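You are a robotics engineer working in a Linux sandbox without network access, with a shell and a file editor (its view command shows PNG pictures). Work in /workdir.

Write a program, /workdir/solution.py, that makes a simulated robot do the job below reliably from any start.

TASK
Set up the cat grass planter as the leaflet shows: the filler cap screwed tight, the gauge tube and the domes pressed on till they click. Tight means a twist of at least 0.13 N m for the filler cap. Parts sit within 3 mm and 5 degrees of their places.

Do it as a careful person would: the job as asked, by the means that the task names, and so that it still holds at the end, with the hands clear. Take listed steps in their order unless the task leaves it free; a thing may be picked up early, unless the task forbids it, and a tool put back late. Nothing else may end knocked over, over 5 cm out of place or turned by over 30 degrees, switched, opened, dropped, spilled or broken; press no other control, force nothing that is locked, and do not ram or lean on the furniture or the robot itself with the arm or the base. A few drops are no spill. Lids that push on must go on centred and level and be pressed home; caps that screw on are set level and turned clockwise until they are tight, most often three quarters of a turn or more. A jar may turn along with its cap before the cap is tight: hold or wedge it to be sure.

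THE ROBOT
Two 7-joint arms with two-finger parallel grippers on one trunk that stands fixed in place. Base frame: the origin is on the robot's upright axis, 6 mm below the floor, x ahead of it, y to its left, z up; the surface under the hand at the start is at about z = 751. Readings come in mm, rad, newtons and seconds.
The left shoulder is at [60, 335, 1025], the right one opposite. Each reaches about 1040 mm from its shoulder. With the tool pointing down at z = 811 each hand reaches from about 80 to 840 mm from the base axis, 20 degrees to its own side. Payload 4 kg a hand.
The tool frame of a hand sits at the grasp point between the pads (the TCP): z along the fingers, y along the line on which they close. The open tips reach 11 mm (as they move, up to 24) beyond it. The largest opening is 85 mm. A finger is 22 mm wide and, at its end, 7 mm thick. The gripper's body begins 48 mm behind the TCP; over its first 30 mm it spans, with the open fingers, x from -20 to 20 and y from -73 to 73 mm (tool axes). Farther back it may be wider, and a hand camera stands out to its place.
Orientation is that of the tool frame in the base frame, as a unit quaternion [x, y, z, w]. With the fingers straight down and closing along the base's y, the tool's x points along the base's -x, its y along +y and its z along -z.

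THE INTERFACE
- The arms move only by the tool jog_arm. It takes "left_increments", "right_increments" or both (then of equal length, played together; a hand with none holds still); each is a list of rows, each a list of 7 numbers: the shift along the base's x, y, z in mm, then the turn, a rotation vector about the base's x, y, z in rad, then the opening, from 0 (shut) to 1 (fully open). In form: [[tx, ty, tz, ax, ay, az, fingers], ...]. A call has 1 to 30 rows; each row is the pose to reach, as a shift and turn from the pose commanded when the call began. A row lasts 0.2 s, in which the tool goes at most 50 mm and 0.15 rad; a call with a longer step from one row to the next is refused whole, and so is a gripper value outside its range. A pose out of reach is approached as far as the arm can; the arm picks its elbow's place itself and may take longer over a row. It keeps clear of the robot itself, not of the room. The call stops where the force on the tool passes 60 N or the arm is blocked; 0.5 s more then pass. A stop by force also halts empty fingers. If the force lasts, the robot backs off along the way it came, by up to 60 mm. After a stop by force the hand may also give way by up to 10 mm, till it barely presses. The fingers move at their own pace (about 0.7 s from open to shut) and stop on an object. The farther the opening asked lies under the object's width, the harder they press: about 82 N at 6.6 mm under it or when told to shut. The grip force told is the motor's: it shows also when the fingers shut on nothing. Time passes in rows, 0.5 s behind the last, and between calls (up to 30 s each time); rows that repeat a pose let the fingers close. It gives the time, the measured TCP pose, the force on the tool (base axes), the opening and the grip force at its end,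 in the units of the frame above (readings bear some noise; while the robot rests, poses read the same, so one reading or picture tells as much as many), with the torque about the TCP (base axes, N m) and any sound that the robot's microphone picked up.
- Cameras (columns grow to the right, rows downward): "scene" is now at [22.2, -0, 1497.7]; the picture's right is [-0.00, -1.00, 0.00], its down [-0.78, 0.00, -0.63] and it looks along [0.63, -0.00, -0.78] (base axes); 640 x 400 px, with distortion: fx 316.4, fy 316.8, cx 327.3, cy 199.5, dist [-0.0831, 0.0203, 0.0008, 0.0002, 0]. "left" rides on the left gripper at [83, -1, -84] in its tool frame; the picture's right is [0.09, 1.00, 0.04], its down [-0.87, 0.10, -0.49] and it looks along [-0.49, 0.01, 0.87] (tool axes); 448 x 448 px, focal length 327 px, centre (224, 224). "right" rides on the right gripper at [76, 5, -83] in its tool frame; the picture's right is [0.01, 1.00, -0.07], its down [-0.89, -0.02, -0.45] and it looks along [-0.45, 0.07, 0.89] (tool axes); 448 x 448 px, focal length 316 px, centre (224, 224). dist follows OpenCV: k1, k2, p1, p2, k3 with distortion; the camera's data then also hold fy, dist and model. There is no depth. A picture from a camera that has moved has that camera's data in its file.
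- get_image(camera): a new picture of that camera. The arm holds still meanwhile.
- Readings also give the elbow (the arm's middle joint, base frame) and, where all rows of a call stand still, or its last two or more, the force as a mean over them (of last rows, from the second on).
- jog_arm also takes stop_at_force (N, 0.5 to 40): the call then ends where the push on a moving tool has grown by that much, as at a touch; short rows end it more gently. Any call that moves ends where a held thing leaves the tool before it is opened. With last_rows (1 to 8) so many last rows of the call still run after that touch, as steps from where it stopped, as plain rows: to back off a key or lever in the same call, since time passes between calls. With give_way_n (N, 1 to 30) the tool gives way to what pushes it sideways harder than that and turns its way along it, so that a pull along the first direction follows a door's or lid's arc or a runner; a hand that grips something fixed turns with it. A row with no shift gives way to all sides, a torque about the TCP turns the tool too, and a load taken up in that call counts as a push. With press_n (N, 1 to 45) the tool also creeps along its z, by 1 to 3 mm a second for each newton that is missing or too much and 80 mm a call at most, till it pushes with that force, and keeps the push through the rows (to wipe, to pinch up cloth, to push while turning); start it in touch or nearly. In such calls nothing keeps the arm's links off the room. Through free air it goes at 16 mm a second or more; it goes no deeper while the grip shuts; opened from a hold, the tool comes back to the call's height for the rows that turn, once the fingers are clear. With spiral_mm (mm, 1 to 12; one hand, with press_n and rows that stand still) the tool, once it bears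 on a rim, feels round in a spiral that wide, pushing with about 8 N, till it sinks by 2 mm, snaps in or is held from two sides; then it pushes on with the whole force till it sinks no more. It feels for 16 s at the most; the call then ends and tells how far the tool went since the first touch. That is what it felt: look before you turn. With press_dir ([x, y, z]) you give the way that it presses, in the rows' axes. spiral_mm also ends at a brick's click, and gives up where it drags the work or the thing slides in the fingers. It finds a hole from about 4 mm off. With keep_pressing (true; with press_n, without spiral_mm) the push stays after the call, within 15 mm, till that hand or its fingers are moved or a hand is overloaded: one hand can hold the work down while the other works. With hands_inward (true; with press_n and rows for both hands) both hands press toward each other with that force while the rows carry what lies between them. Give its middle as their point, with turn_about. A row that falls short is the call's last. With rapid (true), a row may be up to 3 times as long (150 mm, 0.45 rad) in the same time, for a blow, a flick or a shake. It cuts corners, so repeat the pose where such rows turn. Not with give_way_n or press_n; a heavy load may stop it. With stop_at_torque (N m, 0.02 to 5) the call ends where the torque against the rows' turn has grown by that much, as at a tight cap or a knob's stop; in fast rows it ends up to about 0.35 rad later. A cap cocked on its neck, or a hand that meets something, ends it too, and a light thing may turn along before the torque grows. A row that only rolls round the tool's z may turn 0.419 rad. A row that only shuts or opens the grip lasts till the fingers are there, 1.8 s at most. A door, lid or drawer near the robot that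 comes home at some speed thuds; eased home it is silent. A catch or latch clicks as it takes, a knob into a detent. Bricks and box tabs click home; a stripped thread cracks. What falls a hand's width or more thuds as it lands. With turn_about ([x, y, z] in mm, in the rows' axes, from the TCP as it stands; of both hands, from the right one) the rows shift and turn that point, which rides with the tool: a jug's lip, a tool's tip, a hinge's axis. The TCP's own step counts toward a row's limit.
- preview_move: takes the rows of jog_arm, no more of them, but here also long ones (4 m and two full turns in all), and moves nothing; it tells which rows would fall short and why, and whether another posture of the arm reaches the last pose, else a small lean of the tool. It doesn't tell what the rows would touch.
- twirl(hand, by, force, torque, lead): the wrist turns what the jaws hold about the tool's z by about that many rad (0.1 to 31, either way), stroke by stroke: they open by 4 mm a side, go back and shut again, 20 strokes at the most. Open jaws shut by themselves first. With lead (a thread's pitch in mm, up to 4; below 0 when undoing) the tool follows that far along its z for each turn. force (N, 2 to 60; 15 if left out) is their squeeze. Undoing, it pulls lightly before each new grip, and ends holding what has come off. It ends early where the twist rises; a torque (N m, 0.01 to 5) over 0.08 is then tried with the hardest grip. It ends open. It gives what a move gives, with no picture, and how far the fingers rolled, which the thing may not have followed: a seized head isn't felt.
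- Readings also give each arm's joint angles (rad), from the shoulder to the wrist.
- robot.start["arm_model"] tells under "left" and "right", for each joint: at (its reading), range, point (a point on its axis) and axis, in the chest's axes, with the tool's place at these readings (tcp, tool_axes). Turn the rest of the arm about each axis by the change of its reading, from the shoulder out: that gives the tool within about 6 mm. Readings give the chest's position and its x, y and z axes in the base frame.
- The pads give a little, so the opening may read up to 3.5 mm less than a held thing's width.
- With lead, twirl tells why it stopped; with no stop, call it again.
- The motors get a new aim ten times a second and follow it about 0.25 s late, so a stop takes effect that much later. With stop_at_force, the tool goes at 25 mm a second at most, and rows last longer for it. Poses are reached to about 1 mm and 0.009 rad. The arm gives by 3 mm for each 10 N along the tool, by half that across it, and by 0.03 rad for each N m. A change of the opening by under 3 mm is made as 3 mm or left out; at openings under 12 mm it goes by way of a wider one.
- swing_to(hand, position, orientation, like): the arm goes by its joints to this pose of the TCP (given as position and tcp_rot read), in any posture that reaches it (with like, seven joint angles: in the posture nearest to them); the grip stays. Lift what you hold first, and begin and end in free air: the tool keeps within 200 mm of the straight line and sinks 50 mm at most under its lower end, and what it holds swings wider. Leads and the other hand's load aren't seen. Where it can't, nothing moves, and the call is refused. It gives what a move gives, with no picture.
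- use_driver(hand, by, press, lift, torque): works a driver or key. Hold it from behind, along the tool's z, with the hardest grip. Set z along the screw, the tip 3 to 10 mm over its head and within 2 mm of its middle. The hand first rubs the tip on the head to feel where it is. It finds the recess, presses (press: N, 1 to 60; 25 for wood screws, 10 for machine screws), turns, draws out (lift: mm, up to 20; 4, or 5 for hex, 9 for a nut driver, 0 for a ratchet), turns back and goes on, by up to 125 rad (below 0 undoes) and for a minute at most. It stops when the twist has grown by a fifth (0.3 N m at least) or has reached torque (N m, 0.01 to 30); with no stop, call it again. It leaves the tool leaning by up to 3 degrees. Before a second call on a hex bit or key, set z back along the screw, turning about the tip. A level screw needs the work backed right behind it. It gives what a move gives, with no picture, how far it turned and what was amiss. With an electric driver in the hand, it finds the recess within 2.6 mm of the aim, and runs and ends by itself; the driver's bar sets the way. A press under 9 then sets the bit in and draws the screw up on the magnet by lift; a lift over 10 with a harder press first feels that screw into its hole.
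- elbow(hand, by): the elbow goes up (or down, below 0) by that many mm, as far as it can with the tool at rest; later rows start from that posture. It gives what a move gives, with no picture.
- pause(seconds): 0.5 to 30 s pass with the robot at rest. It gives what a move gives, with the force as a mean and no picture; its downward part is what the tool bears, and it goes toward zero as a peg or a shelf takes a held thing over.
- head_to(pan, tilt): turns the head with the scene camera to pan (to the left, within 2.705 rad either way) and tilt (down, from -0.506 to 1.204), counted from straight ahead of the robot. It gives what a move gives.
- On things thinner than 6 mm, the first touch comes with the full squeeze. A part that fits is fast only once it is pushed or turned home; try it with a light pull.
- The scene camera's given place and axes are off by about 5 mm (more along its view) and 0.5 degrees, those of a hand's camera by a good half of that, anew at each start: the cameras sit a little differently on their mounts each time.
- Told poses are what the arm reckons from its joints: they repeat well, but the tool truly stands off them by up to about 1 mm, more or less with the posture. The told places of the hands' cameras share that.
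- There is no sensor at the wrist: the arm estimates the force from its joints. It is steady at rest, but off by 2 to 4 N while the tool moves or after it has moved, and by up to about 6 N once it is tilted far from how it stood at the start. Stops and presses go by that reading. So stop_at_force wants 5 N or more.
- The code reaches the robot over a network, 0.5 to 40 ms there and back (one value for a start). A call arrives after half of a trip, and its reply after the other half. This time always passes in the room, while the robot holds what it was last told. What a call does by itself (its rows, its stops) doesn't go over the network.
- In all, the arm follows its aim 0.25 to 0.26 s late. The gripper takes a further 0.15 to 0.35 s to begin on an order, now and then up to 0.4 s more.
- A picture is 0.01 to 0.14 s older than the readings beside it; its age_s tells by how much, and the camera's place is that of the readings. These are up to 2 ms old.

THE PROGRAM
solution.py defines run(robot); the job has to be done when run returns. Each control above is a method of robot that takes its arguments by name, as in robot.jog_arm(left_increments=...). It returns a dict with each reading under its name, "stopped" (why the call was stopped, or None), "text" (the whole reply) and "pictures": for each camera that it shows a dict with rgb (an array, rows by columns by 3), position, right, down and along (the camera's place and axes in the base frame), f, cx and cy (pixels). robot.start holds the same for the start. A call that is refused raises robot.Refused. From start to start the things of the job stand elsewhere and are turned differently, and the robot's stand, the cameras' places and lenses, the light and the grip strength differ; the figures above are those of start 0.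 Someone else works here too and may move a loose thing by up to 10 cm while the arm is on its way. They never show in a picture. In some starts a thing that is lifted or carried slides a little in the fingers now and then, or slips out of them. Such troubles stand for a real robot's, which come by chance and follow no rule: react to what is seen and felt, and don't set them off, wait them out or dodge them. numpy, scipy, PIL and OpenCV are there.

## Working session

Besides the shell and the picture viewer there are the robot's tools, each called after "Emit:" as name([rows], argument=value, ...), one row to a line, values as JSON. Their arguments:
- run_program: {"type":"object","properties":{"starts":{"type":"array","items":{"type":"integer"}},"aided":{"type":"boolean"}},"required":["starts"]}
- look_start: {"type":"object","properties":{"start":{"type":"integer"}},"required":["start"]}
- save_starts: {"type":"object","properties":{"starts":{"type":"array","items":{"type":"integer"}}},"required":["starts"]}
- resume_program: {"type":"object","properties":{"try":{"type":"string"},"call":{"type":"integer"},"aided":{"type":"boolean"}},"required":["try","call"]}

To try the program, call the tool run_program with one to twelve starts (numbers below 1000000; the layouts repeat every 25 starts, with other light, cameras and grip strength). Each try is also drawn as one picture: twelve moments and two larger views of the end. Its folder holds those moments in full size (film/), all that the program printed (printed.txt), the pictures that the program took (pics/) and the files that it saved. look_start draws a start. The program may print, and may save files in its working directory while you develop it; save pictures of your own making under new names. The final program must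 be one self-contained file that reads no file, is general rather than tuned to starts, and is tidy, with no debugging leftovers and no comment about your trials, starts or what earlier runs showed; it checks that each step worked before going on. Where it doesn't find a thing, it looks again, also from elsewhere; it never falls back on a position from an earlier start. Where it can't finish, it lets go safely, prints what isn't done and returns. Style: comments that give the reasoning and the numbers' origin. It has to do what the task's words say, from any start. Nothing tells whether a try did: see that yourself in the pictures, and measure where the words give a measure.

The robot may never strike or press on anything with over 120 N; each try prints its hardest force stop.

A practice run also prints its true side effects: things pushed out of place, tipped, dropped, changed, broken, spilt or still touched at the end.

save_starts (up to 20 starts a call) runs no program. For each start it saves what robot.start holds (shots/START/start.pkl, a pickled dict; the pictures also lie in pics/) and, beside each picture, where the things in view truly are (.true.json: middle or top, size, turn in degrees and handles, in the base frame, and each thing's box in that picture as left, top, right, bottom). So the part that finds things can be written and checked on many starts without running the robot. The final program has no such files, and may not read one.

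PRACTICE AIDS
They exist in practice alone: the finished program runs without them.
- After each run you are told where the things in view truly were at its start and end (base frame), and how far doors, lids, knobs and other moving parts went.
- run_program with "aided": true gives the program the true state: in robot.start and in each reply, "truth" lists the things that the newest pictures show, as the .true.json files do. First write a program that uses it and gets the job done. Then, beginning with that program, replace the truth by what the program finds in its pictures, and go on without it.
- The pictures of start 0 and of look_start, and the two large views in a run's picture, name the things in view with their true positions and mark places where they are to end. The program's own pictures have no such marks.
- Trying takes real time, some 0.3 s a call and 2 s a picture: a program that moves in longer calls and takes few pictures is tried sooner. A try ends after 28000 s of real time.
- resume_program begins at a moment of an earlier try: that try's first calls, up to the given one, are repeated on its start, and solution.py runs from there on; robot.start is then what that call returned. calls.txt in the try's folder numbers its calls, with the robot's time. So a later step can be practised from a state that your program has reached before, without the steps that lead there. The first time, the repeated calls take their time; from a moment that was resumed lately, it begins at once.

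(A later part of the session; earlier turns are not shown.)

```bash
cd /workdir && ls && wc -l src/*.py && cat build.sh && cat devtail.py && cat src/a_head.py src/b_shape.py src/c_parts.py
```

```text
__pycache__
an.py
bak
build.sh
cal.pkl
dev.py
dev2.py
devtail.py
ed.py
exp
hd.py
hist.py
holds.py
holds2.py
ins.py
mont.py
moved.py
pics
runs
shots
slides.py
solution.py
src
start0
t1.py
t10.py
t11.py
t12.py
t13.py
t14.py
t15.py
t16.py
t17.py
t18.py
t19.py
t2.py
t20.py
t21.py
t22.py
t23.py
t24.py
t25.py
t26.py
t27.py
t3.py
t4.py
t5.py
t6.py
t7.py
t8.py
t9.py
tl.py
tr.py
vu.py
   80 src/a_head.py
  111 src/b_shape.py
   77 src/c_parts.py
  151 src/d_view.py
  157 src/e_hand.py
  180 src/f_find.py
  327 src/g_bench.py
  265 src/h_plan.py
  444 src/i_job.py
 1792 total
#!/bin/bash
cd /workdir; cat src/*.py $1 devtail.py > solution.py; python3 -m py_compile solution.py && wc -l solution.py


import pickle, traceback, time
np.set_printoptions(suppress=True, precision=2, linewidth=200)
class Recorder:
    def __init__(s, robot):
        s.robot, s.start, s.Refused = robot, robot.start, robot.Refused
        s.f = open('rec.pkl', 'wb'); pickle.dump(('start', {}, dict(robot.start)), s.f); s.n = 0
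    def __getattr__(s, name):
        def call(**k):
            try:
                r = getattr(s.robot, name)(**k)
            except s.Refused as e:
                pickle.dump((name, k, str(e)), s.f); s.f.flush(); s.n += 1; raise
            pickle.dump((name, k, dict(r)), s.f); s.f.flush(); s.n += 1
            return r
        return call
_run = run
def run(robot):
    global log
    rec = Recorder(robot); f = open('log.txt', 'w')
    def log(*a): print(f'[{rec.n}]', *a, file=f, flush=True)
    _run(rec)
from collections import namedtuple
from functools import lru_cache
from itertools import product

import cv2
import numpy as np
from scipy.spatial.transform import Rotation

rad = np.radians
UP = np.array([0.0, 0.0, 1.0])


def log(*a): print(' ', *a, file=LOGF, flush=True)  # DEV
import sys; LOGF = sys.stdout  # DEV
class Trouble(Exception):
    """A step went wrong in a way that a fresh look and a new attempt may mend."""


def unit(v):
    return np.asarray(v, float) / np.linalg.norm(v, axis=-1, keepdims=True)


def turn(rotvec):
    return Rotation.from_rotvec(rotvec).as_matrix()


def wrap(angle):
    return (angle + np.pi) % (2 * np.pi) - np.pi


def heading(v):
    return np.arctan2(v[1], v[0])


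def level(angle):
    return np.array([np.cos(angle), np.sin(angle), 0.0])


class Pose:
    """A rigid placement: p is the origin, the columns of R are the axes."""

    def __init__(self, p, R=np.eye(3)):
        self.p, self.R = np.array(p, float), np.array(R, float)

    @staticmethod
    def along(p, axis):
        """The pose at p whose z points along the axis."""
        z = unit(axis)
        x = unit(np.cross([0, 1, 0] if abs(z[1]) < 0.9 else [1, 0, 0], z))
        return Pose(p, np.column_stack([x, np.cross(z, x), z]))

    def __call__(self, points):
        return np.asarray(points, float) @ self.R.T + self.p

    def __mul__(self, other):
        return Pose(self(other.p), self.R @ other.R)

    def local(self, points):
        return (np.asarray(points, float) - self.p) @ self.R

    def inverse(self):
        return Pose(-self.p @ self.R, self.R.T)

    def moved(self, shift, rotvec=(0, 0, 0), about=None):
        """Turned about a point (its origin by default), then shifted; all in the outer axes."""
        about = self.p if about is None else about
        Q = turn(rotvec)
        return Pose(about + Q @ (self.p - about) + shift, Q @ self.R)

    @property
    def axis(self):
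        return self.R[:, 2]

    @property
    def lean(self):
        return np.arccos(np.clip(self.R[2, 2], -1, 1))


def grid(xs, ys, zs=(0.0,)):
    return np.stack(np.meshgrid(xs, ys, zs), -1).reshape(-1, 3).astype(float)


# ---------------------------------------------------------------- shapes

def circle(r, z, x=0.0, y=0.0):
    """Points and tangents of a level circle, about one for each 2 mm."""
    a = np.linspace(0, 2 * np.pi, max(16, int(np.pi * r)), endpoint=False)
    c, s = np.cos(a), np.sin(a)
    return np.column_stack([x + r * c, y + r * s, z + 0 * a, -s, c, 0 * a])


def line(a, b, step=2.5):
    """Points and tangents of a straight edge, short of its corners."""
    a, b = np.array(a, float), np.array(b, float)
    n = max(1, int(np.linalg.norm(b - a) / step))
    t = (np.arange(n)[:, None] + 0.5) / n
    return np.hstack([a + t * (b - a), np.tile(unit(b - a), (n, 1))])


def rectangle(hx, hy, z):
    """A level rectangle; its long sides are sampled more thinly so that the ends count too."""
    return np.vstack([line((-hx + 3, s * hy, z), (hx - 3, s * hy, z), 5) for s in (-1, 1)] +
                     [line((s * hx, -hy + 3, z), (s * hx, hy - 3, z), 2) for s in (-1, 1)])


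def box(low, high):
    """Signed distance, roughly, to a box (negative inside)."""
    middle, half = np.add(low, high) / 2, np.subtract(high, low) / 2

    def distance(P):
        d = np.abs(P - middle) - half
        return np.linalg.norm(np.maximum(d, 0), axis=-1) + np.minimum(d.max(-1), 0)
    return distance


def lathe(profile, x=0.0, y=0.0):
    """Signed distance, roughly, to an upright solid of revolution given as (r, z) from its foot up."""
    r, z = np.array(profile, float).T

    def distance(P):
        out = np.hypot(P[..., 0] - x, P[..., 1] - y) - np.interp(P[..., 2], z, r)
        over = np.maximum(z[0] - P[..., 2], P[..., 2] - z[-1])
        return np.hypot(np.maximum(out, 0), np.maximum(over, 0)) + np.minimum(np.maximum(out, over), 0)
    return distance


def hollow(solid, *cuts):
    return lambda P: np.max([solid(P)] + [-cut(P) for cut in cuts], axis=0)


def union(*solids):
    return lambda P: np.min([solid(P) for solid in solids], axis=0)


class Shape:
    """What a thing looks like: its sharp edges, the flanks that give a round thing's outline,
    and its bulk, which hides some of them. shade tells how much an edge in brightness counts
    beside one in colour: little for coloured things, whose shadows would mislead.
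    Of a clear thing, only the edges on its silhouette show."""

    def __init__(self, bulk, edges, flanks=(), shade=1.0, clear=False):
        self.bulk, self.edges, self.flanks, self.shade, self.clear = bulk, np.vstack(edges), flanks, shade, clear

    def seen_from(self, eye):
        """Points and tangents of the edges that show from the eye, all in the shape's frame."""
        edges = [self.edges]
        for (r0, z0), (r1, z1) in self.flanks:
            # The eye's rays graze a cone where its radius, continued to the eye's height,
            # is the eye's distance from the axis times the cosine of the angle between them.
            cosine = (r0 + (r1 - r0) * (eye[2] - z0) / (z1 - z0)) / max(np.hypot(*eye[:2]), 1e-6)
            if abs(cosine) < 0.95:
                for side in (-1, 1):
                    out = level(heading(eye) + side * np.arccos(cosine))
                    edges.append(line(out * r0 + UP * z0, out * r1 + UP * z1))
        edges = np.vstack(edges)
        return edges[~hidden(self.bulk, edges[:, :3], eye, self.clear)]


def hidden(bulk, points, eye, behind_too=False):
    """Which points have the bulk between them and the eye, or else, if asked, behind them."""
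    steps = np.concatenate([np.arange(-12 if behind_too else 1, 12, 1.0), np.arange(12, 100, 2.0)])
    rays = points[:, None] + steps[:, None] * unit(eye - points)[:, None]
    return (bulk(rays) < -0.25).any(1)


class Round(Shape):
    """A round part from its (r, z) profile. sharp lists the corners that show as edges, bore is the
    profile of a hollow that opens on top, and slope the rise of its axis when it lies on its side.
    skin holds points at which its colour shows, hull points all over its outside."""

    def __init__(self, profile, sharp, bore=(), slope=0.0, shade=0.25, clear=False):
        self.profile, self.slope = np.array(profile, float), rad(slope)
        self.radius, self.height = self.profile.max(0)
        edges = [circle(*profile[i]) for i in sharp] + [circle(*corner) for corner in bore]
        self.solid = lathe(profile)
        bulk = hollow(self.solid, lathe([*bore, (bore[-1][0], 999)])) if bore else self.solid
        super().__init__(bulk, edges, [(a, b) for a, b in zip(profile, profile[1:]) if b[1] - a[1] > 4], shade, clear)
        self.skin = np.vstack([circle(self.radius_at(z) - 2.5, z)[::5, :3] for z in np.linspace(3, self.height - 2, 5)])
        self.hull = np.vstack([circle(self.radius_at(z), z)[::4, :3] for z in [*self.profile[:, 1], *np.arange(12, self.height, 15)]])

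    def radius_at(self, z):
        return np.interp(z, *self.profile.T[::-1])

    def resting(self, axis):
        """Its pose with this axis, with its middle over the origin and its lowest point at z = 0."""
        r, z = self.profile.T
        foot = np.max(r * np.hypot(*axis[:2]) - z * axis[2])
        return Pose.along([*(-axis[:2] * self.height / 2), foot], axis)

    def lying(self, yaw):
        return self.resting(np.cos(self.slope) * level(yaw) + np.sin(self.slope) * UP)


# Sizes in mm, measured on the planter's parts in calibrated pictures. Each frame has its origin
# at the middle of the underside and z up. In the trough and the deck, x runs toward the gauge.
HOLES, FILLER, GAUGE = (-62.0, 0.0, 62.0), -117.0, 114.0
BOARD_HALF, BOARD_THICK = (410.0, 170.0), 8.0

BOARD = Shape(box((-410, -170, -BOARD_THICK), (410, 170, 0)), [rectangle(*BOARD_HALF, 0)[::4]])
TROUGH = Shape(
    union(box((-155, -50, 0), (155, 50, 5)),
          hollow(box((-145, -27, 0), (145, 27, 61)), box((-141, -23, 8), (141, 23, 99))),
          hollow(lathe([(15, 0), (15, 29)], GAUGE), lathe([(10.7, 8), (10.7, 99)], GAUGE))),
    [rectangle(145, 27, 61), rectangle(141, 23, 61), rectangle(155, 50, 5)[::2],
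     circle(15, 29, GAUGE), circle(10.7, 29, GAUGE)])
RING_PLACES = [(210, -50), (280, -50), (350, -50), (210, -125)]     # low rings that are fixed to the board
RINGS = union(*[lathe([(18, 0), (18, 12)], x, y) for x, y in RING_PLACES])
DECK = Shape(
    union(hollow(box((-145, -27, 6), (145, 27, 18.4)), *[lathe([(18.5, -9), (18.5, 30)], x) for x in HOLES]),
          lathe([(11.5, 18), (11.5, 29.5)], FILLER), lathe([(10, 18), (10, 27)], GAUGE)),
    [rectangle(145, 27, 18.4), circle(11.5, 29.5, FILLER), circle(7.5, 29.5, FILLER),
     circle(10, 27, GAUGE), circle(7, 27, GAUGE)] + [circle(18.5, 18.4, x) for x in HOLES], shade=0.7)
DECK.radius, DECK.height = 148.0, 30.0
DECK.skin = grid(np.linspace(-135, 135, 10), (-22, 22), (15,))
DECK.hull = np.vstack([grid(np.linspace(-145, 145, 21), (-27, 0, 27), (3, 18.4)), grid((FILLER, GAUGE), (-10, 10), (0, 29.5))])
FLOAT = Round([(9.7, 0), (10, 18.3), (6, 20), (6, 77.5), (4, 80)], sharp=(0, 1, 3), slope=-3)
CAP = Round([(15.3, 0), (15.7, 17), (14, 18)], sharp=(0, 1))
TUBE = Round([(12.8, 0), (12.8, 35), (11, 37)], sharp=(0, 1, 2), clear=True)
TUBE.skin *= (0.5, 0.5, 1)      # its walls mirror the room; its own tint shows in the middle
POT = Round([(15.2, 0), (17.5, 40), (21.8, 40.2), (21.8, 53.4), (19.2, 53.5), (19.2, 59)],
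            sharp=(0, 2, 3, 5), bore=[(12, 4), (14.5, 59)], slope=9)
PELLET = Round([(11, 0), (14, 63.5), (12, 65.5)], sharp=(0, 1), slope=2.7, shade=0.5)
DOME = Round([(21.6, 0), (21.4, 29), (20.3, 31), (8, 35)], sharp=(0, 2))
# In the hand's shade a dome shows by its silhouette alone.
HELD_DOME = Round([(22, 0), (21.7, 29), (20.5, 31.2), (8, 35)], sharp=(0, 1, 2, 3), clear=True)

NAMES = {DECK: "deck", FLOAT: "float", CAP: "cap", TUBE: "tube", POT: "pot", PELLET: "pellet", DOME: "dome"}  # DEV

# Hue (degrees), saturation and value, lowest and highest, where the board's grey is 100. The
# ranges are wide, as the colours vary; they only tell where it is worth looking for an outline.
TINTS = {
    FLOAT: [((-35, 0.5, 35), (26, 1, 999))],
    CAP: [((195, 0.3, 50), (250, 1, 999))],
    TUBE: [((160, 0.09, 45), (235, 0.48, 999))],
    POT: [((8, 0.45, 35), (72, 1, 999)), ((90, 0.27, 12), (165, 1, 999))],
    PELLET: [((0, 0.28, 12), (52, 1, 120))],
    DOME: [((55, 0.06, 50), (175, 0.42, 999))],
}


def tip_reach(gap):
    """How far the finger tips stand beyond the TCP: they swing on 57 mm links, 11 mm when open."""
    return np.sqrt(57.15 ** 2 - (gap / 2 - 5) ** 2) - 32.1


def finger_blocks(gap):
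    """Corners, in the tool frame, of convex blocks that together cover both fingers."""
    g, tip = gap / 2, tip_reach(gap)
    # Each block is a side view as (y, z) corners and a half width in x.
    blocks = [([(g, tip), (g + 7.5, tip), (g + 14.5, tip - 7), (g + 14.5, tip - 40), (g, tip - 38)], 11),
              ([(g + 3, tip - 36), (g + 17, tip - 30), (g + 31, tip - 52), (g + 26, tip - 62), (g + 3, tip - 50)], 14),
              ([(g + 2, tip - 42), (g + 14, tip - 42), (20, -80), (5, -80)], 19.5),
              ([(g + 14, tip - 56), (g + 31, tip - 52), (73, -75), (45, -85)], 14)]
    return [np.array([(x, side * y, z) for y, z in outline for x in (-half, half)])
            for side in (-1, 1) for outline, half in blocks]


def open_pads():
    """The edges that the hand's own camera sees on its wide open fingers, in the tool frame:
    tip and far side of each rubber pad, and the lit flank behind its 1.5 mm of rubber."""
    g, tip, edges = 42.6, tip_reach(85.2), []
    for s in -1, 1:
        edges += [line((-7, s * g, tip), (7, s * g, tip), 2), line((11, s * g, tip - 2.5), (11, s * (g + 6), tip - 2.5), 1)]
        edges += [line((x, s * y, tip - 6), (x, s * y, tip - 34), 4) for x, y in ((-11, g), (11, g + 1.5), (11, g + 6.8))]
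    return Shape(box((0, 0, 0), (0, 0, 0)), edges)


PADS = open_pads()
```

```bash
cd /workdir && cat src/d_view.py src/e_hand.py
```

```text
# ---------------------------------------------------------------- pictures

class View:
    """A picture with its camera's pose; for a hand camera also the tool's pose and the gap."""

    def __init__(self, picture, mount=None, tool=None, gap=None):
        axes = np.column_stack([picture[k] for k in ("right", "down", "along")])
        self.told = Pose(picture["position"], Rotation.from_matrix(axes).as_matrix())
        self.camera = self.told * mount if mount else self.told
        self.tool = tool
        self.focal = np.array([picture["f"], picture.get("fy", picture["f"])])
        self.centre = np.array([picture["cx"], picture["cy"]]) - 0.5
        self.dist = np.array(picture.get("dist", np.zeros(5)), float)
        self.raw = cv2.GaussianBlur(np.asarray(picture["rgb"], np.float32), (0, 0), 0.8)
        self.size = np.array(self.raw.shape[1::-1])
        self.balance(np.median(self.raw) * np.ones(3))
        self.covered = np.zeros(self.raw.shape[:2], np.uint8)
        for corners in finger_blocks(gap) if tool else ():
            self.cover(tool(corners))

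    def balance(self, grey):
        """Scales the channels so that this colour becomes 100, 100, 100, and splits the picture
        into brightness, red against green and blue against yellow."""
        self.rgb = self.raw * (100 / np.maximum(grey, 1)).astype(np.float32)
        r, g, b = cv2.split(self.rgb)
        self.planes = cv2.merge([(r + g + b) / 3, r - g, b - (r + g) / 2])
        self.hsv = cv2.cvtColor(self.rgb, cv2.COLOR_RGB2HSV)
        self.hsv[..., 0] = (self.hsv[..., 0] + 60) % 360 - 60
        self.fields = {}

    def tinted(self, shape):
        """1 where the picture has a colour that this part may have."""
        if shape not in self.fields:
            inside = [((self.hsv >= low) & (self.hsv <= high)).all(-1) for low, high in TINTS[shape]]
            self.fields[shape] = np.any(inside, axis=0).astype(np.float32)
        return self.fields[shape]

    def project(self, points, camera=None):
        v = (camera or self.camera).local(points)
        xy = v[..., :2] / np.maximum(v[..., 2:], 1.0)
        if self.dist.any():
            r2 = np.minimum((xy ** 2).sum(-1, keepdims=True), 3.0)
            xy = xy * (1 + self.dist[0] * r2 + self.dist[1] * r2 ** 2)
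        return xy * self.focal + self.centre

    def on_plane(self, pixels, z):
        """Where the pixels' rays meet the level plane at height z."""
        xy = seen = (np.asarray(pixels, float) - self.centre) / self.focal
        for _ in range(5):
            r2 = (xy ** 2).sum(-1, keepdims=True)
            xy = seen / (1 + self.dist[0] * r2 + self.dist[1] * r2 ** 2)
        ray = np.concatenate([xy, np.ones_like(xy[..., :1])], -1) @ self.camera.R.T
        return self.camera.p + ray * (z - self.camera.p[2]) / np.minimum(ray[..., 2:], -0.05)

    def shows(self, points, hidden_too=False):
        """Which points lie in the picture, and not behind the fingers or whatever else is covered."""
        uv = self.project(points)
        inside = ((uv > 3) & (uv < self.size - 4)).all(-1)
        return inside if hidden_too else inside & (self.sample(self.covered, uv[None])[0] == 0)

    def cover(self, points):
        """Sets aside the part of the picture that these points span, with a margin."""
        hull = cv2.convexHull(np.round(self.project(points)).astype(np.int32))
        cv2.fillConvexPoly(self.covered, hull, 1)
        cv2.polylines(self.covered, [hull], True, 1, 7)

    @staticmethod
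    def sample(image, uv):
        uv = np.asarray(uv, np.float32)
        return cv2.remap(image, uv[..., 0], uv[..., 1], cv2.INTER_LINEAR, borderMode=cv2.BORDER_REPLICATE)

    def outline(self, shape, pose):
        """The shape's visible edge points: in its own frame, as pixels, and their normals there."""
        edges = shape.seen_from(pose.local(self.camera.p))
        points = pose(edges[:, :3])
        uv = self.project(points)
        tangent = self.project(points + 0.1 * edges[:, 3:] @ pose.R.T) - uv
        normal = unit(tangent[:, ::-1] * [-1, 1] + 1e-9)
        keep = self.shows(points, shape is PADS) if len(points) else np.zeros(0, bool)
        return edges[keep, :3], uv[keep], normal[keep]

    def edge_field(self, shade, blur):
        """Each pixel's edge as a vector at twice the edge's angle, of length 1 for a clear edge.
        Doubling makes light-to-dark and dark-to-light alike, and lets clutter average out."""
        if (shade, blur) not in self.fields:
            weighted = self.planes * np.float32([shade, 1, 1]) / 8
            square = ((cv2.Sobel(weighted, -1, 1, 0) + 1j * cv2.Sobel(weighted, -1, 0, 1)) ** 2).sum(-1)
            field = cv2.GaussianBlur(cv2.merge([square.real, square.imag]), (0, 0), blur)
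            self.fields[shade, blur] = field / (np.linalg.norm(field, axis=-1, keepdims=True) + 4)
        return self.fields[shade, blur]

    def score(self, shape, pose, shifts, blur=1.0):
        """For each shift of the pose, how well the outline lies on edges: 1 at best, 0 on clutter."""
        points, _, normal = self.outline(shape, pose)
        if len(points) < 8:
            return np.zeros(len(shifts))
        some = np.linspace(0, len(points) - 1, min(len(points), 60)).astype(int)
        nx, ny = normal[some].T
        field = self.sample(self.edge_field(shape.shade, blur), self.project(pose(points[some]) + shifts[:, None]))
        return (field[..., 0] * (nx * nx - ny * ny) + field[..., 1] * 2 * nx * ny).mean(1)

    def match(self, shape, pose, reach):
        """Looks across each edge, up to reach pixels, for the picture's own edge."""
        points, uv, normal = self.outline(shape, pose)
        if not len(points):
            return points, uv, normal, np.zeros(0)
        offsets = np.arange(-reach - 1.5, reach + 1.6, 0.5)
        across = uv[:, None] + offsets[:, None] * normal[:, None]
        along = 1.5 * normal[:, None, ::-1] * [-1, 1]
        strip = sum(self.sample(self.planes, across + k * along) for k in (-1, 0, 1)) / 3
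        step = np.linalg.norm((strip[:, 4:] - strip[:, :-4]) * [shape.shade, 1, 1], axis=-1)
        offsets = offsets[3:-3]
        before, here, after = step[:, :-2], step[:, 1:-1], step[:, 2:]
        peak = (here >= before) & (here > after)
        merit = peak * here / (here + 20) * np.exp(-(offsets / reach) ** 2)
        i, k = np.arange(len(points)), merit.argmax(1)
        a, b, c = before[i, k], here[i, k], after[i, k]
        found = offsets[k] + 0.25 * (a - c) / np.minimum(a - 2 * b + c, -1e-6)
        weight = peak[i, k] * b ** 2 / (b ** 2 + 6 ** 2)
        return points, uv + np.where(weight > 0, found, 0)[:, None] * normal, normal, weight


def fit(model, spread, reaches=(6, 4, 2.5, 2)):
    """Lays shapes on their edges in the pictures. model(x) lists (view, camera, shape, pose);
    x starts at zero and is expected within spread. Returns x and, for each entry of the model,
    the share of its visible edge that was found within a pixel."""
    spread = np.array(spread, float)
    x = np.zeros(len(spread))
    for reach in reaches:
        matches = []
        for view, camera, shape, pose in model(x):
            view.camera = camera
            matches.append(view.match(shape, pose, reach))
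        strength = np.concatenate([m[3] for m in matches])

        def misses(at):
            return [((view.project(pose(points), camera) - uv) * normal).sum(1)
                    for (view, camera, _, pose), (points, uv, normal, _) in zip(model(at), matches)]

        miss = np.concatenate(misses(x))
        slope = np.column_stack([(np.concatenate(misses(x + 1e-3 * d)) - miss) * 1e3 for d in np.diag(spread)])
        step = np.zeros(len(x))
        for _ in range(5):
            # Neighbouring points err alike, so each counts as if it were good to two pixels only.
            weight = strength / (1 + ((miss + slope @ step) / (0.25 * reach)) ** 2) / 4
            normal_matrix = slope.T @ (slope * weight[:, None]) + np.eye(len(x))
            step = -np.linalg.solve(normal_matrix, slope.T @ (weight * miss) + x / spread)
        x = x + step * spread
    return x, [float((m[3] * (np.abs(e) < 1)).sum() / max(len(e), 20)) for m, e in zip(matches, misses(x))]


# ---------------------------------------------------------------- arms

UPPER_ARM, FOREARM, WRIST_TO_TCP = 420.8, 314.3, 309.5      # from the arm model
ELBOW_UP = [0.0, 0.4, -0.3, 1.5, 0.1, 1.0, 0.0]             # joint angles far from every limit


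def tool_axes(yaw, tilt):
    """The fingers close along a level line. The camera is on the side of the heading yaw,
    and the fingers lean toward that side by tilt, which lengthens the reach."""
    c, s, ahead = np.cos(tilt), np.sin(tilt), level(yaw)
    return np.column_stack([c * ahead + s * UP, level(yaw - np.pi / 2), s * ahead - c * UP])


def tool_angles(R):
    return np.arctan2(R[0, 1], -R[1, 1]), np.arctan2(R[2, 0], -R[2, 2])


class Hand:
    """One arm with its gripper and camera. Both hands share the newest readings."""

    def __init__(self, robot, name, readings):
        self.robot, self.name, self.readings = robot, name, readings
        self.side = 1 if name == "left" else -1
        self.shoulder = np.array([60.0, 335.0 * self.side, 1025.0])
        self.mount = Pose([0, 0, 0])
        self.opening = 85.0
        self.load = None
        self.heard = ""

    def read(self, what):
        return np.array(self.readings[f"{self.name}_{what}"], float)

    @property
    def pose(self):
        return Pose(self.read("position"), Rotation.from_quat(self.read("tcp_rot")).as_matrix())

    @property
    def gap(self):
        return float(self.read("finger_gap"))

    @property
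    def gripping(self):
        return self.read("gripper_force") > 2.5 and self.gap > 5

    def jog(self, poses, **options):
        """Runs through the poses, one a row; tells why it stopped early, if it did."""
        here = self.pose
        rows = [[*(q.p - here.p), *Rotation.from_matrix(q.R @ here.R.T).as_rotvec(), self.opening / 85] for q in poses]
        reply = self.robot.jog_arm(**{f"{self.name}_increments": np.array(rows).tolist()}, **options)
        self.readings.update(reply)
        self.heard += str(reply.get("heard") or "")
        if (reply["stopped"] and 'asked' not in reply["stopped"]) or reply.get("heard"): log("   reply:", reply["stopped"], reply.get("heard"))  # DEV
        if self.load and ("left the tool" in (reply["stopped"] or "") or not self.gripping):
            raise Trouble("it slipped out of the fingers")
        return reply["stopped"]

    def ease(self, tool):
        """The room, about in rad, that the arm has left at this pose with its elbow up;
        negative where it can't get there."""
        wrist = tool.p - WRIST_TO_TCP * tool.axis
        stretch = wrist - self.shoulder
        length = np.linalg.norm(stretch)
        room = min(UPPER_ARM + FOREARM - 6 - length, length - 280, wrist[0] - 240) / 120
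        if room < 0:
            return room
        raised = np.arccos((UPPER_ARM ** 2 + length ** 2 - FOREARM ** 2) / (2 * UPPER_ARM * length))
        out = stretch / length
        elbow = UPPER_ARM * (np.cos(raised) * out + np.sin(raised) * unit(UP - out * out[2]))
        forearm = unit(stretch - elbow) @ tool.R
        bend, roll = np.arccos(forearm[2]), abs(heading(forearm))
        # The wrist bends 2.04 rad and rolls 3.05 rad at most, and may flip over when it is straight.
        return min(room, 1.97 - bend, bend - 0.35, 2.8 - roll)

    def path(self, start, goal, pace=45.0, rows=None):
        """Poses along the straight way, a row's worth apart, the wrist rolling by the far side."""
        ends = []
        for tool in start, goal:
            yaw, tilt = tool_angles(tool.R)
            outward = heading(tool.p - WRIST_TO_TCP * tool.axis - self.shoulder)
            ends.append([*tool.p, outward + wrap(yaw - outward), tilt])
        way = np.subtract(ends[1], ends[0])
        rows = rows or int(max(np.linalg.norm(way[:3]) / pace, np.linalg.norm(way[3:]) / 0.12)) + 1
        return [Pose(q[:3], tool_axes(*q[3:])) for q in np.linspace(*ends, rows + 1)[1:]]

    def follow(self, path):
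        path = path + path[-1:]
        for first in range(0, len(path), 30):
            if self.jog(path[first:first + 30]):
                raise Trouble(f"the {self.name} arm met something")

    def move(self, goal, pace=45.0, within=2.5):
        """Goes through free air. Rows count from the commanded pose, which differs from the
        measured one after a push; so it goes again for whatever is left."""
        for _ in range(4):
            self.follow(self.path(self.pose, goal, pace))
            if np.linalg.norm(self.pose.p - goal.p) < within and np.abs(self.pose.R - goal.R).max() < 0.01 * within:
                return
        raise Trouble(f"the {self.name} arm fell short")

    def lower(self, goal, beyond=0.0, force=8.0):
        """Gets in line over the goal, then goes down slowly to it and so much beyond, or until it
        touches; tells whether it touched."""
        drop = self.pose.p[2] - goal.p[2]
        if np.linalg.norm((self.pose.p - goal.p)[:2]) > 4 or np.abs(self.pose.R - goal.R).max() > 0.04:
            self.move(goal.moved(UP * drop), pace=15)
        heights = np.linspace(drop, -beyond, int(np.clip((drop + beyond) / 4, 2, 28)) + 1)
        return bool(self.jog([goal.moved(UP * z) for z in [*heights, -beyond]], stop_at_force=force))

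    def descend(self, goal, pause, beyond=0.0, force=8.0):
        """The same, but takes aim once more at this height over the goal."""
        return self.lower(goal.moved(UP * pause), 0, force) or self.lower(goal, beyond, force)

    def push(self, force, rows=6, extra=0.0):
        """Bears down with this force, and returns the way of it. The arm gives in such a way that
        a push straight down would drift outward by 0.13 mm for each mm, so it leans inward."""
        way = unit(-UP - 0.13 * level(heading(self.pose.p - self.shoulder)))
        self.jog([self.pose] * rows, press_n=force, press_dir=way.tolist())
        if extra:
            self.jog([self.pose.moved(way * extra)] * 4)
        return way

    def grip(self, opening):
        self.opening = float(np.clip(opening, 0, 85))
        self.jog([self.pose] * 3)

    def park(self):
        """Out to its own side, at the height of the start: clear of the work, of the other arm
        and of the head's view. Swinging there also brings the arm back to a sound posture."""
        tool = Pose([400, 430 * self.side, 1080], tool_axes(0, 0.2))
        if np.linalg.norm(self.pose.p - tool.p) > 10:
            if self.pose.p[2] < 990:
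                # A swing may sink by 50 mm, so it begins from higher up.
                self.jog(self.path(self.pose, self.pose.moved(70 * UP + 30 * unit(tool.p - self.pose.p))))
            try:
                self.readings.update(self.robot.swing_to(
                    hand=self.name, position=tool.p.tolist(), like=ELBOW_UP,
                    orientation=Rotation.from_matrix(tool.R).as_quat().tolist()))
            except self.robot.Refused:
                self.move(tool, within=8)

    def picture(self):
        return View(self.robot.get_image(camera=self.name)["pictures"][self.name], self.mount, self.pose, self.gap)

    def viewpoint(self, point, distance, swing, slant):
        """A pose in reach that shows the point from that distance, or None. The camera sits near
        (79, 0, -84), and the part of its picture that the fingers leave free is centred 15 degrees
        off the tool's axis. swing turns the view from the line of the arm, slant from the vertical."""
        sight = np.array([79, 0, -84]) + distance * np.array([-np.sin(rad(15)), 0, np.cos(rad(15))])
        for share in 1.0, 0.6, 0.3, 0.0:
            for tilt in rad([15, 8, 22, 30, 0, 38, 46]) + slant:
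                R = tool_axes(heading(point - self.shoulder) + swing * share, tilt)
                tool = Pose(point - R @ sight, R)
                if self.ease(tool) > 0.1 and tilt < rad(50):
                    return tool
        return None
```

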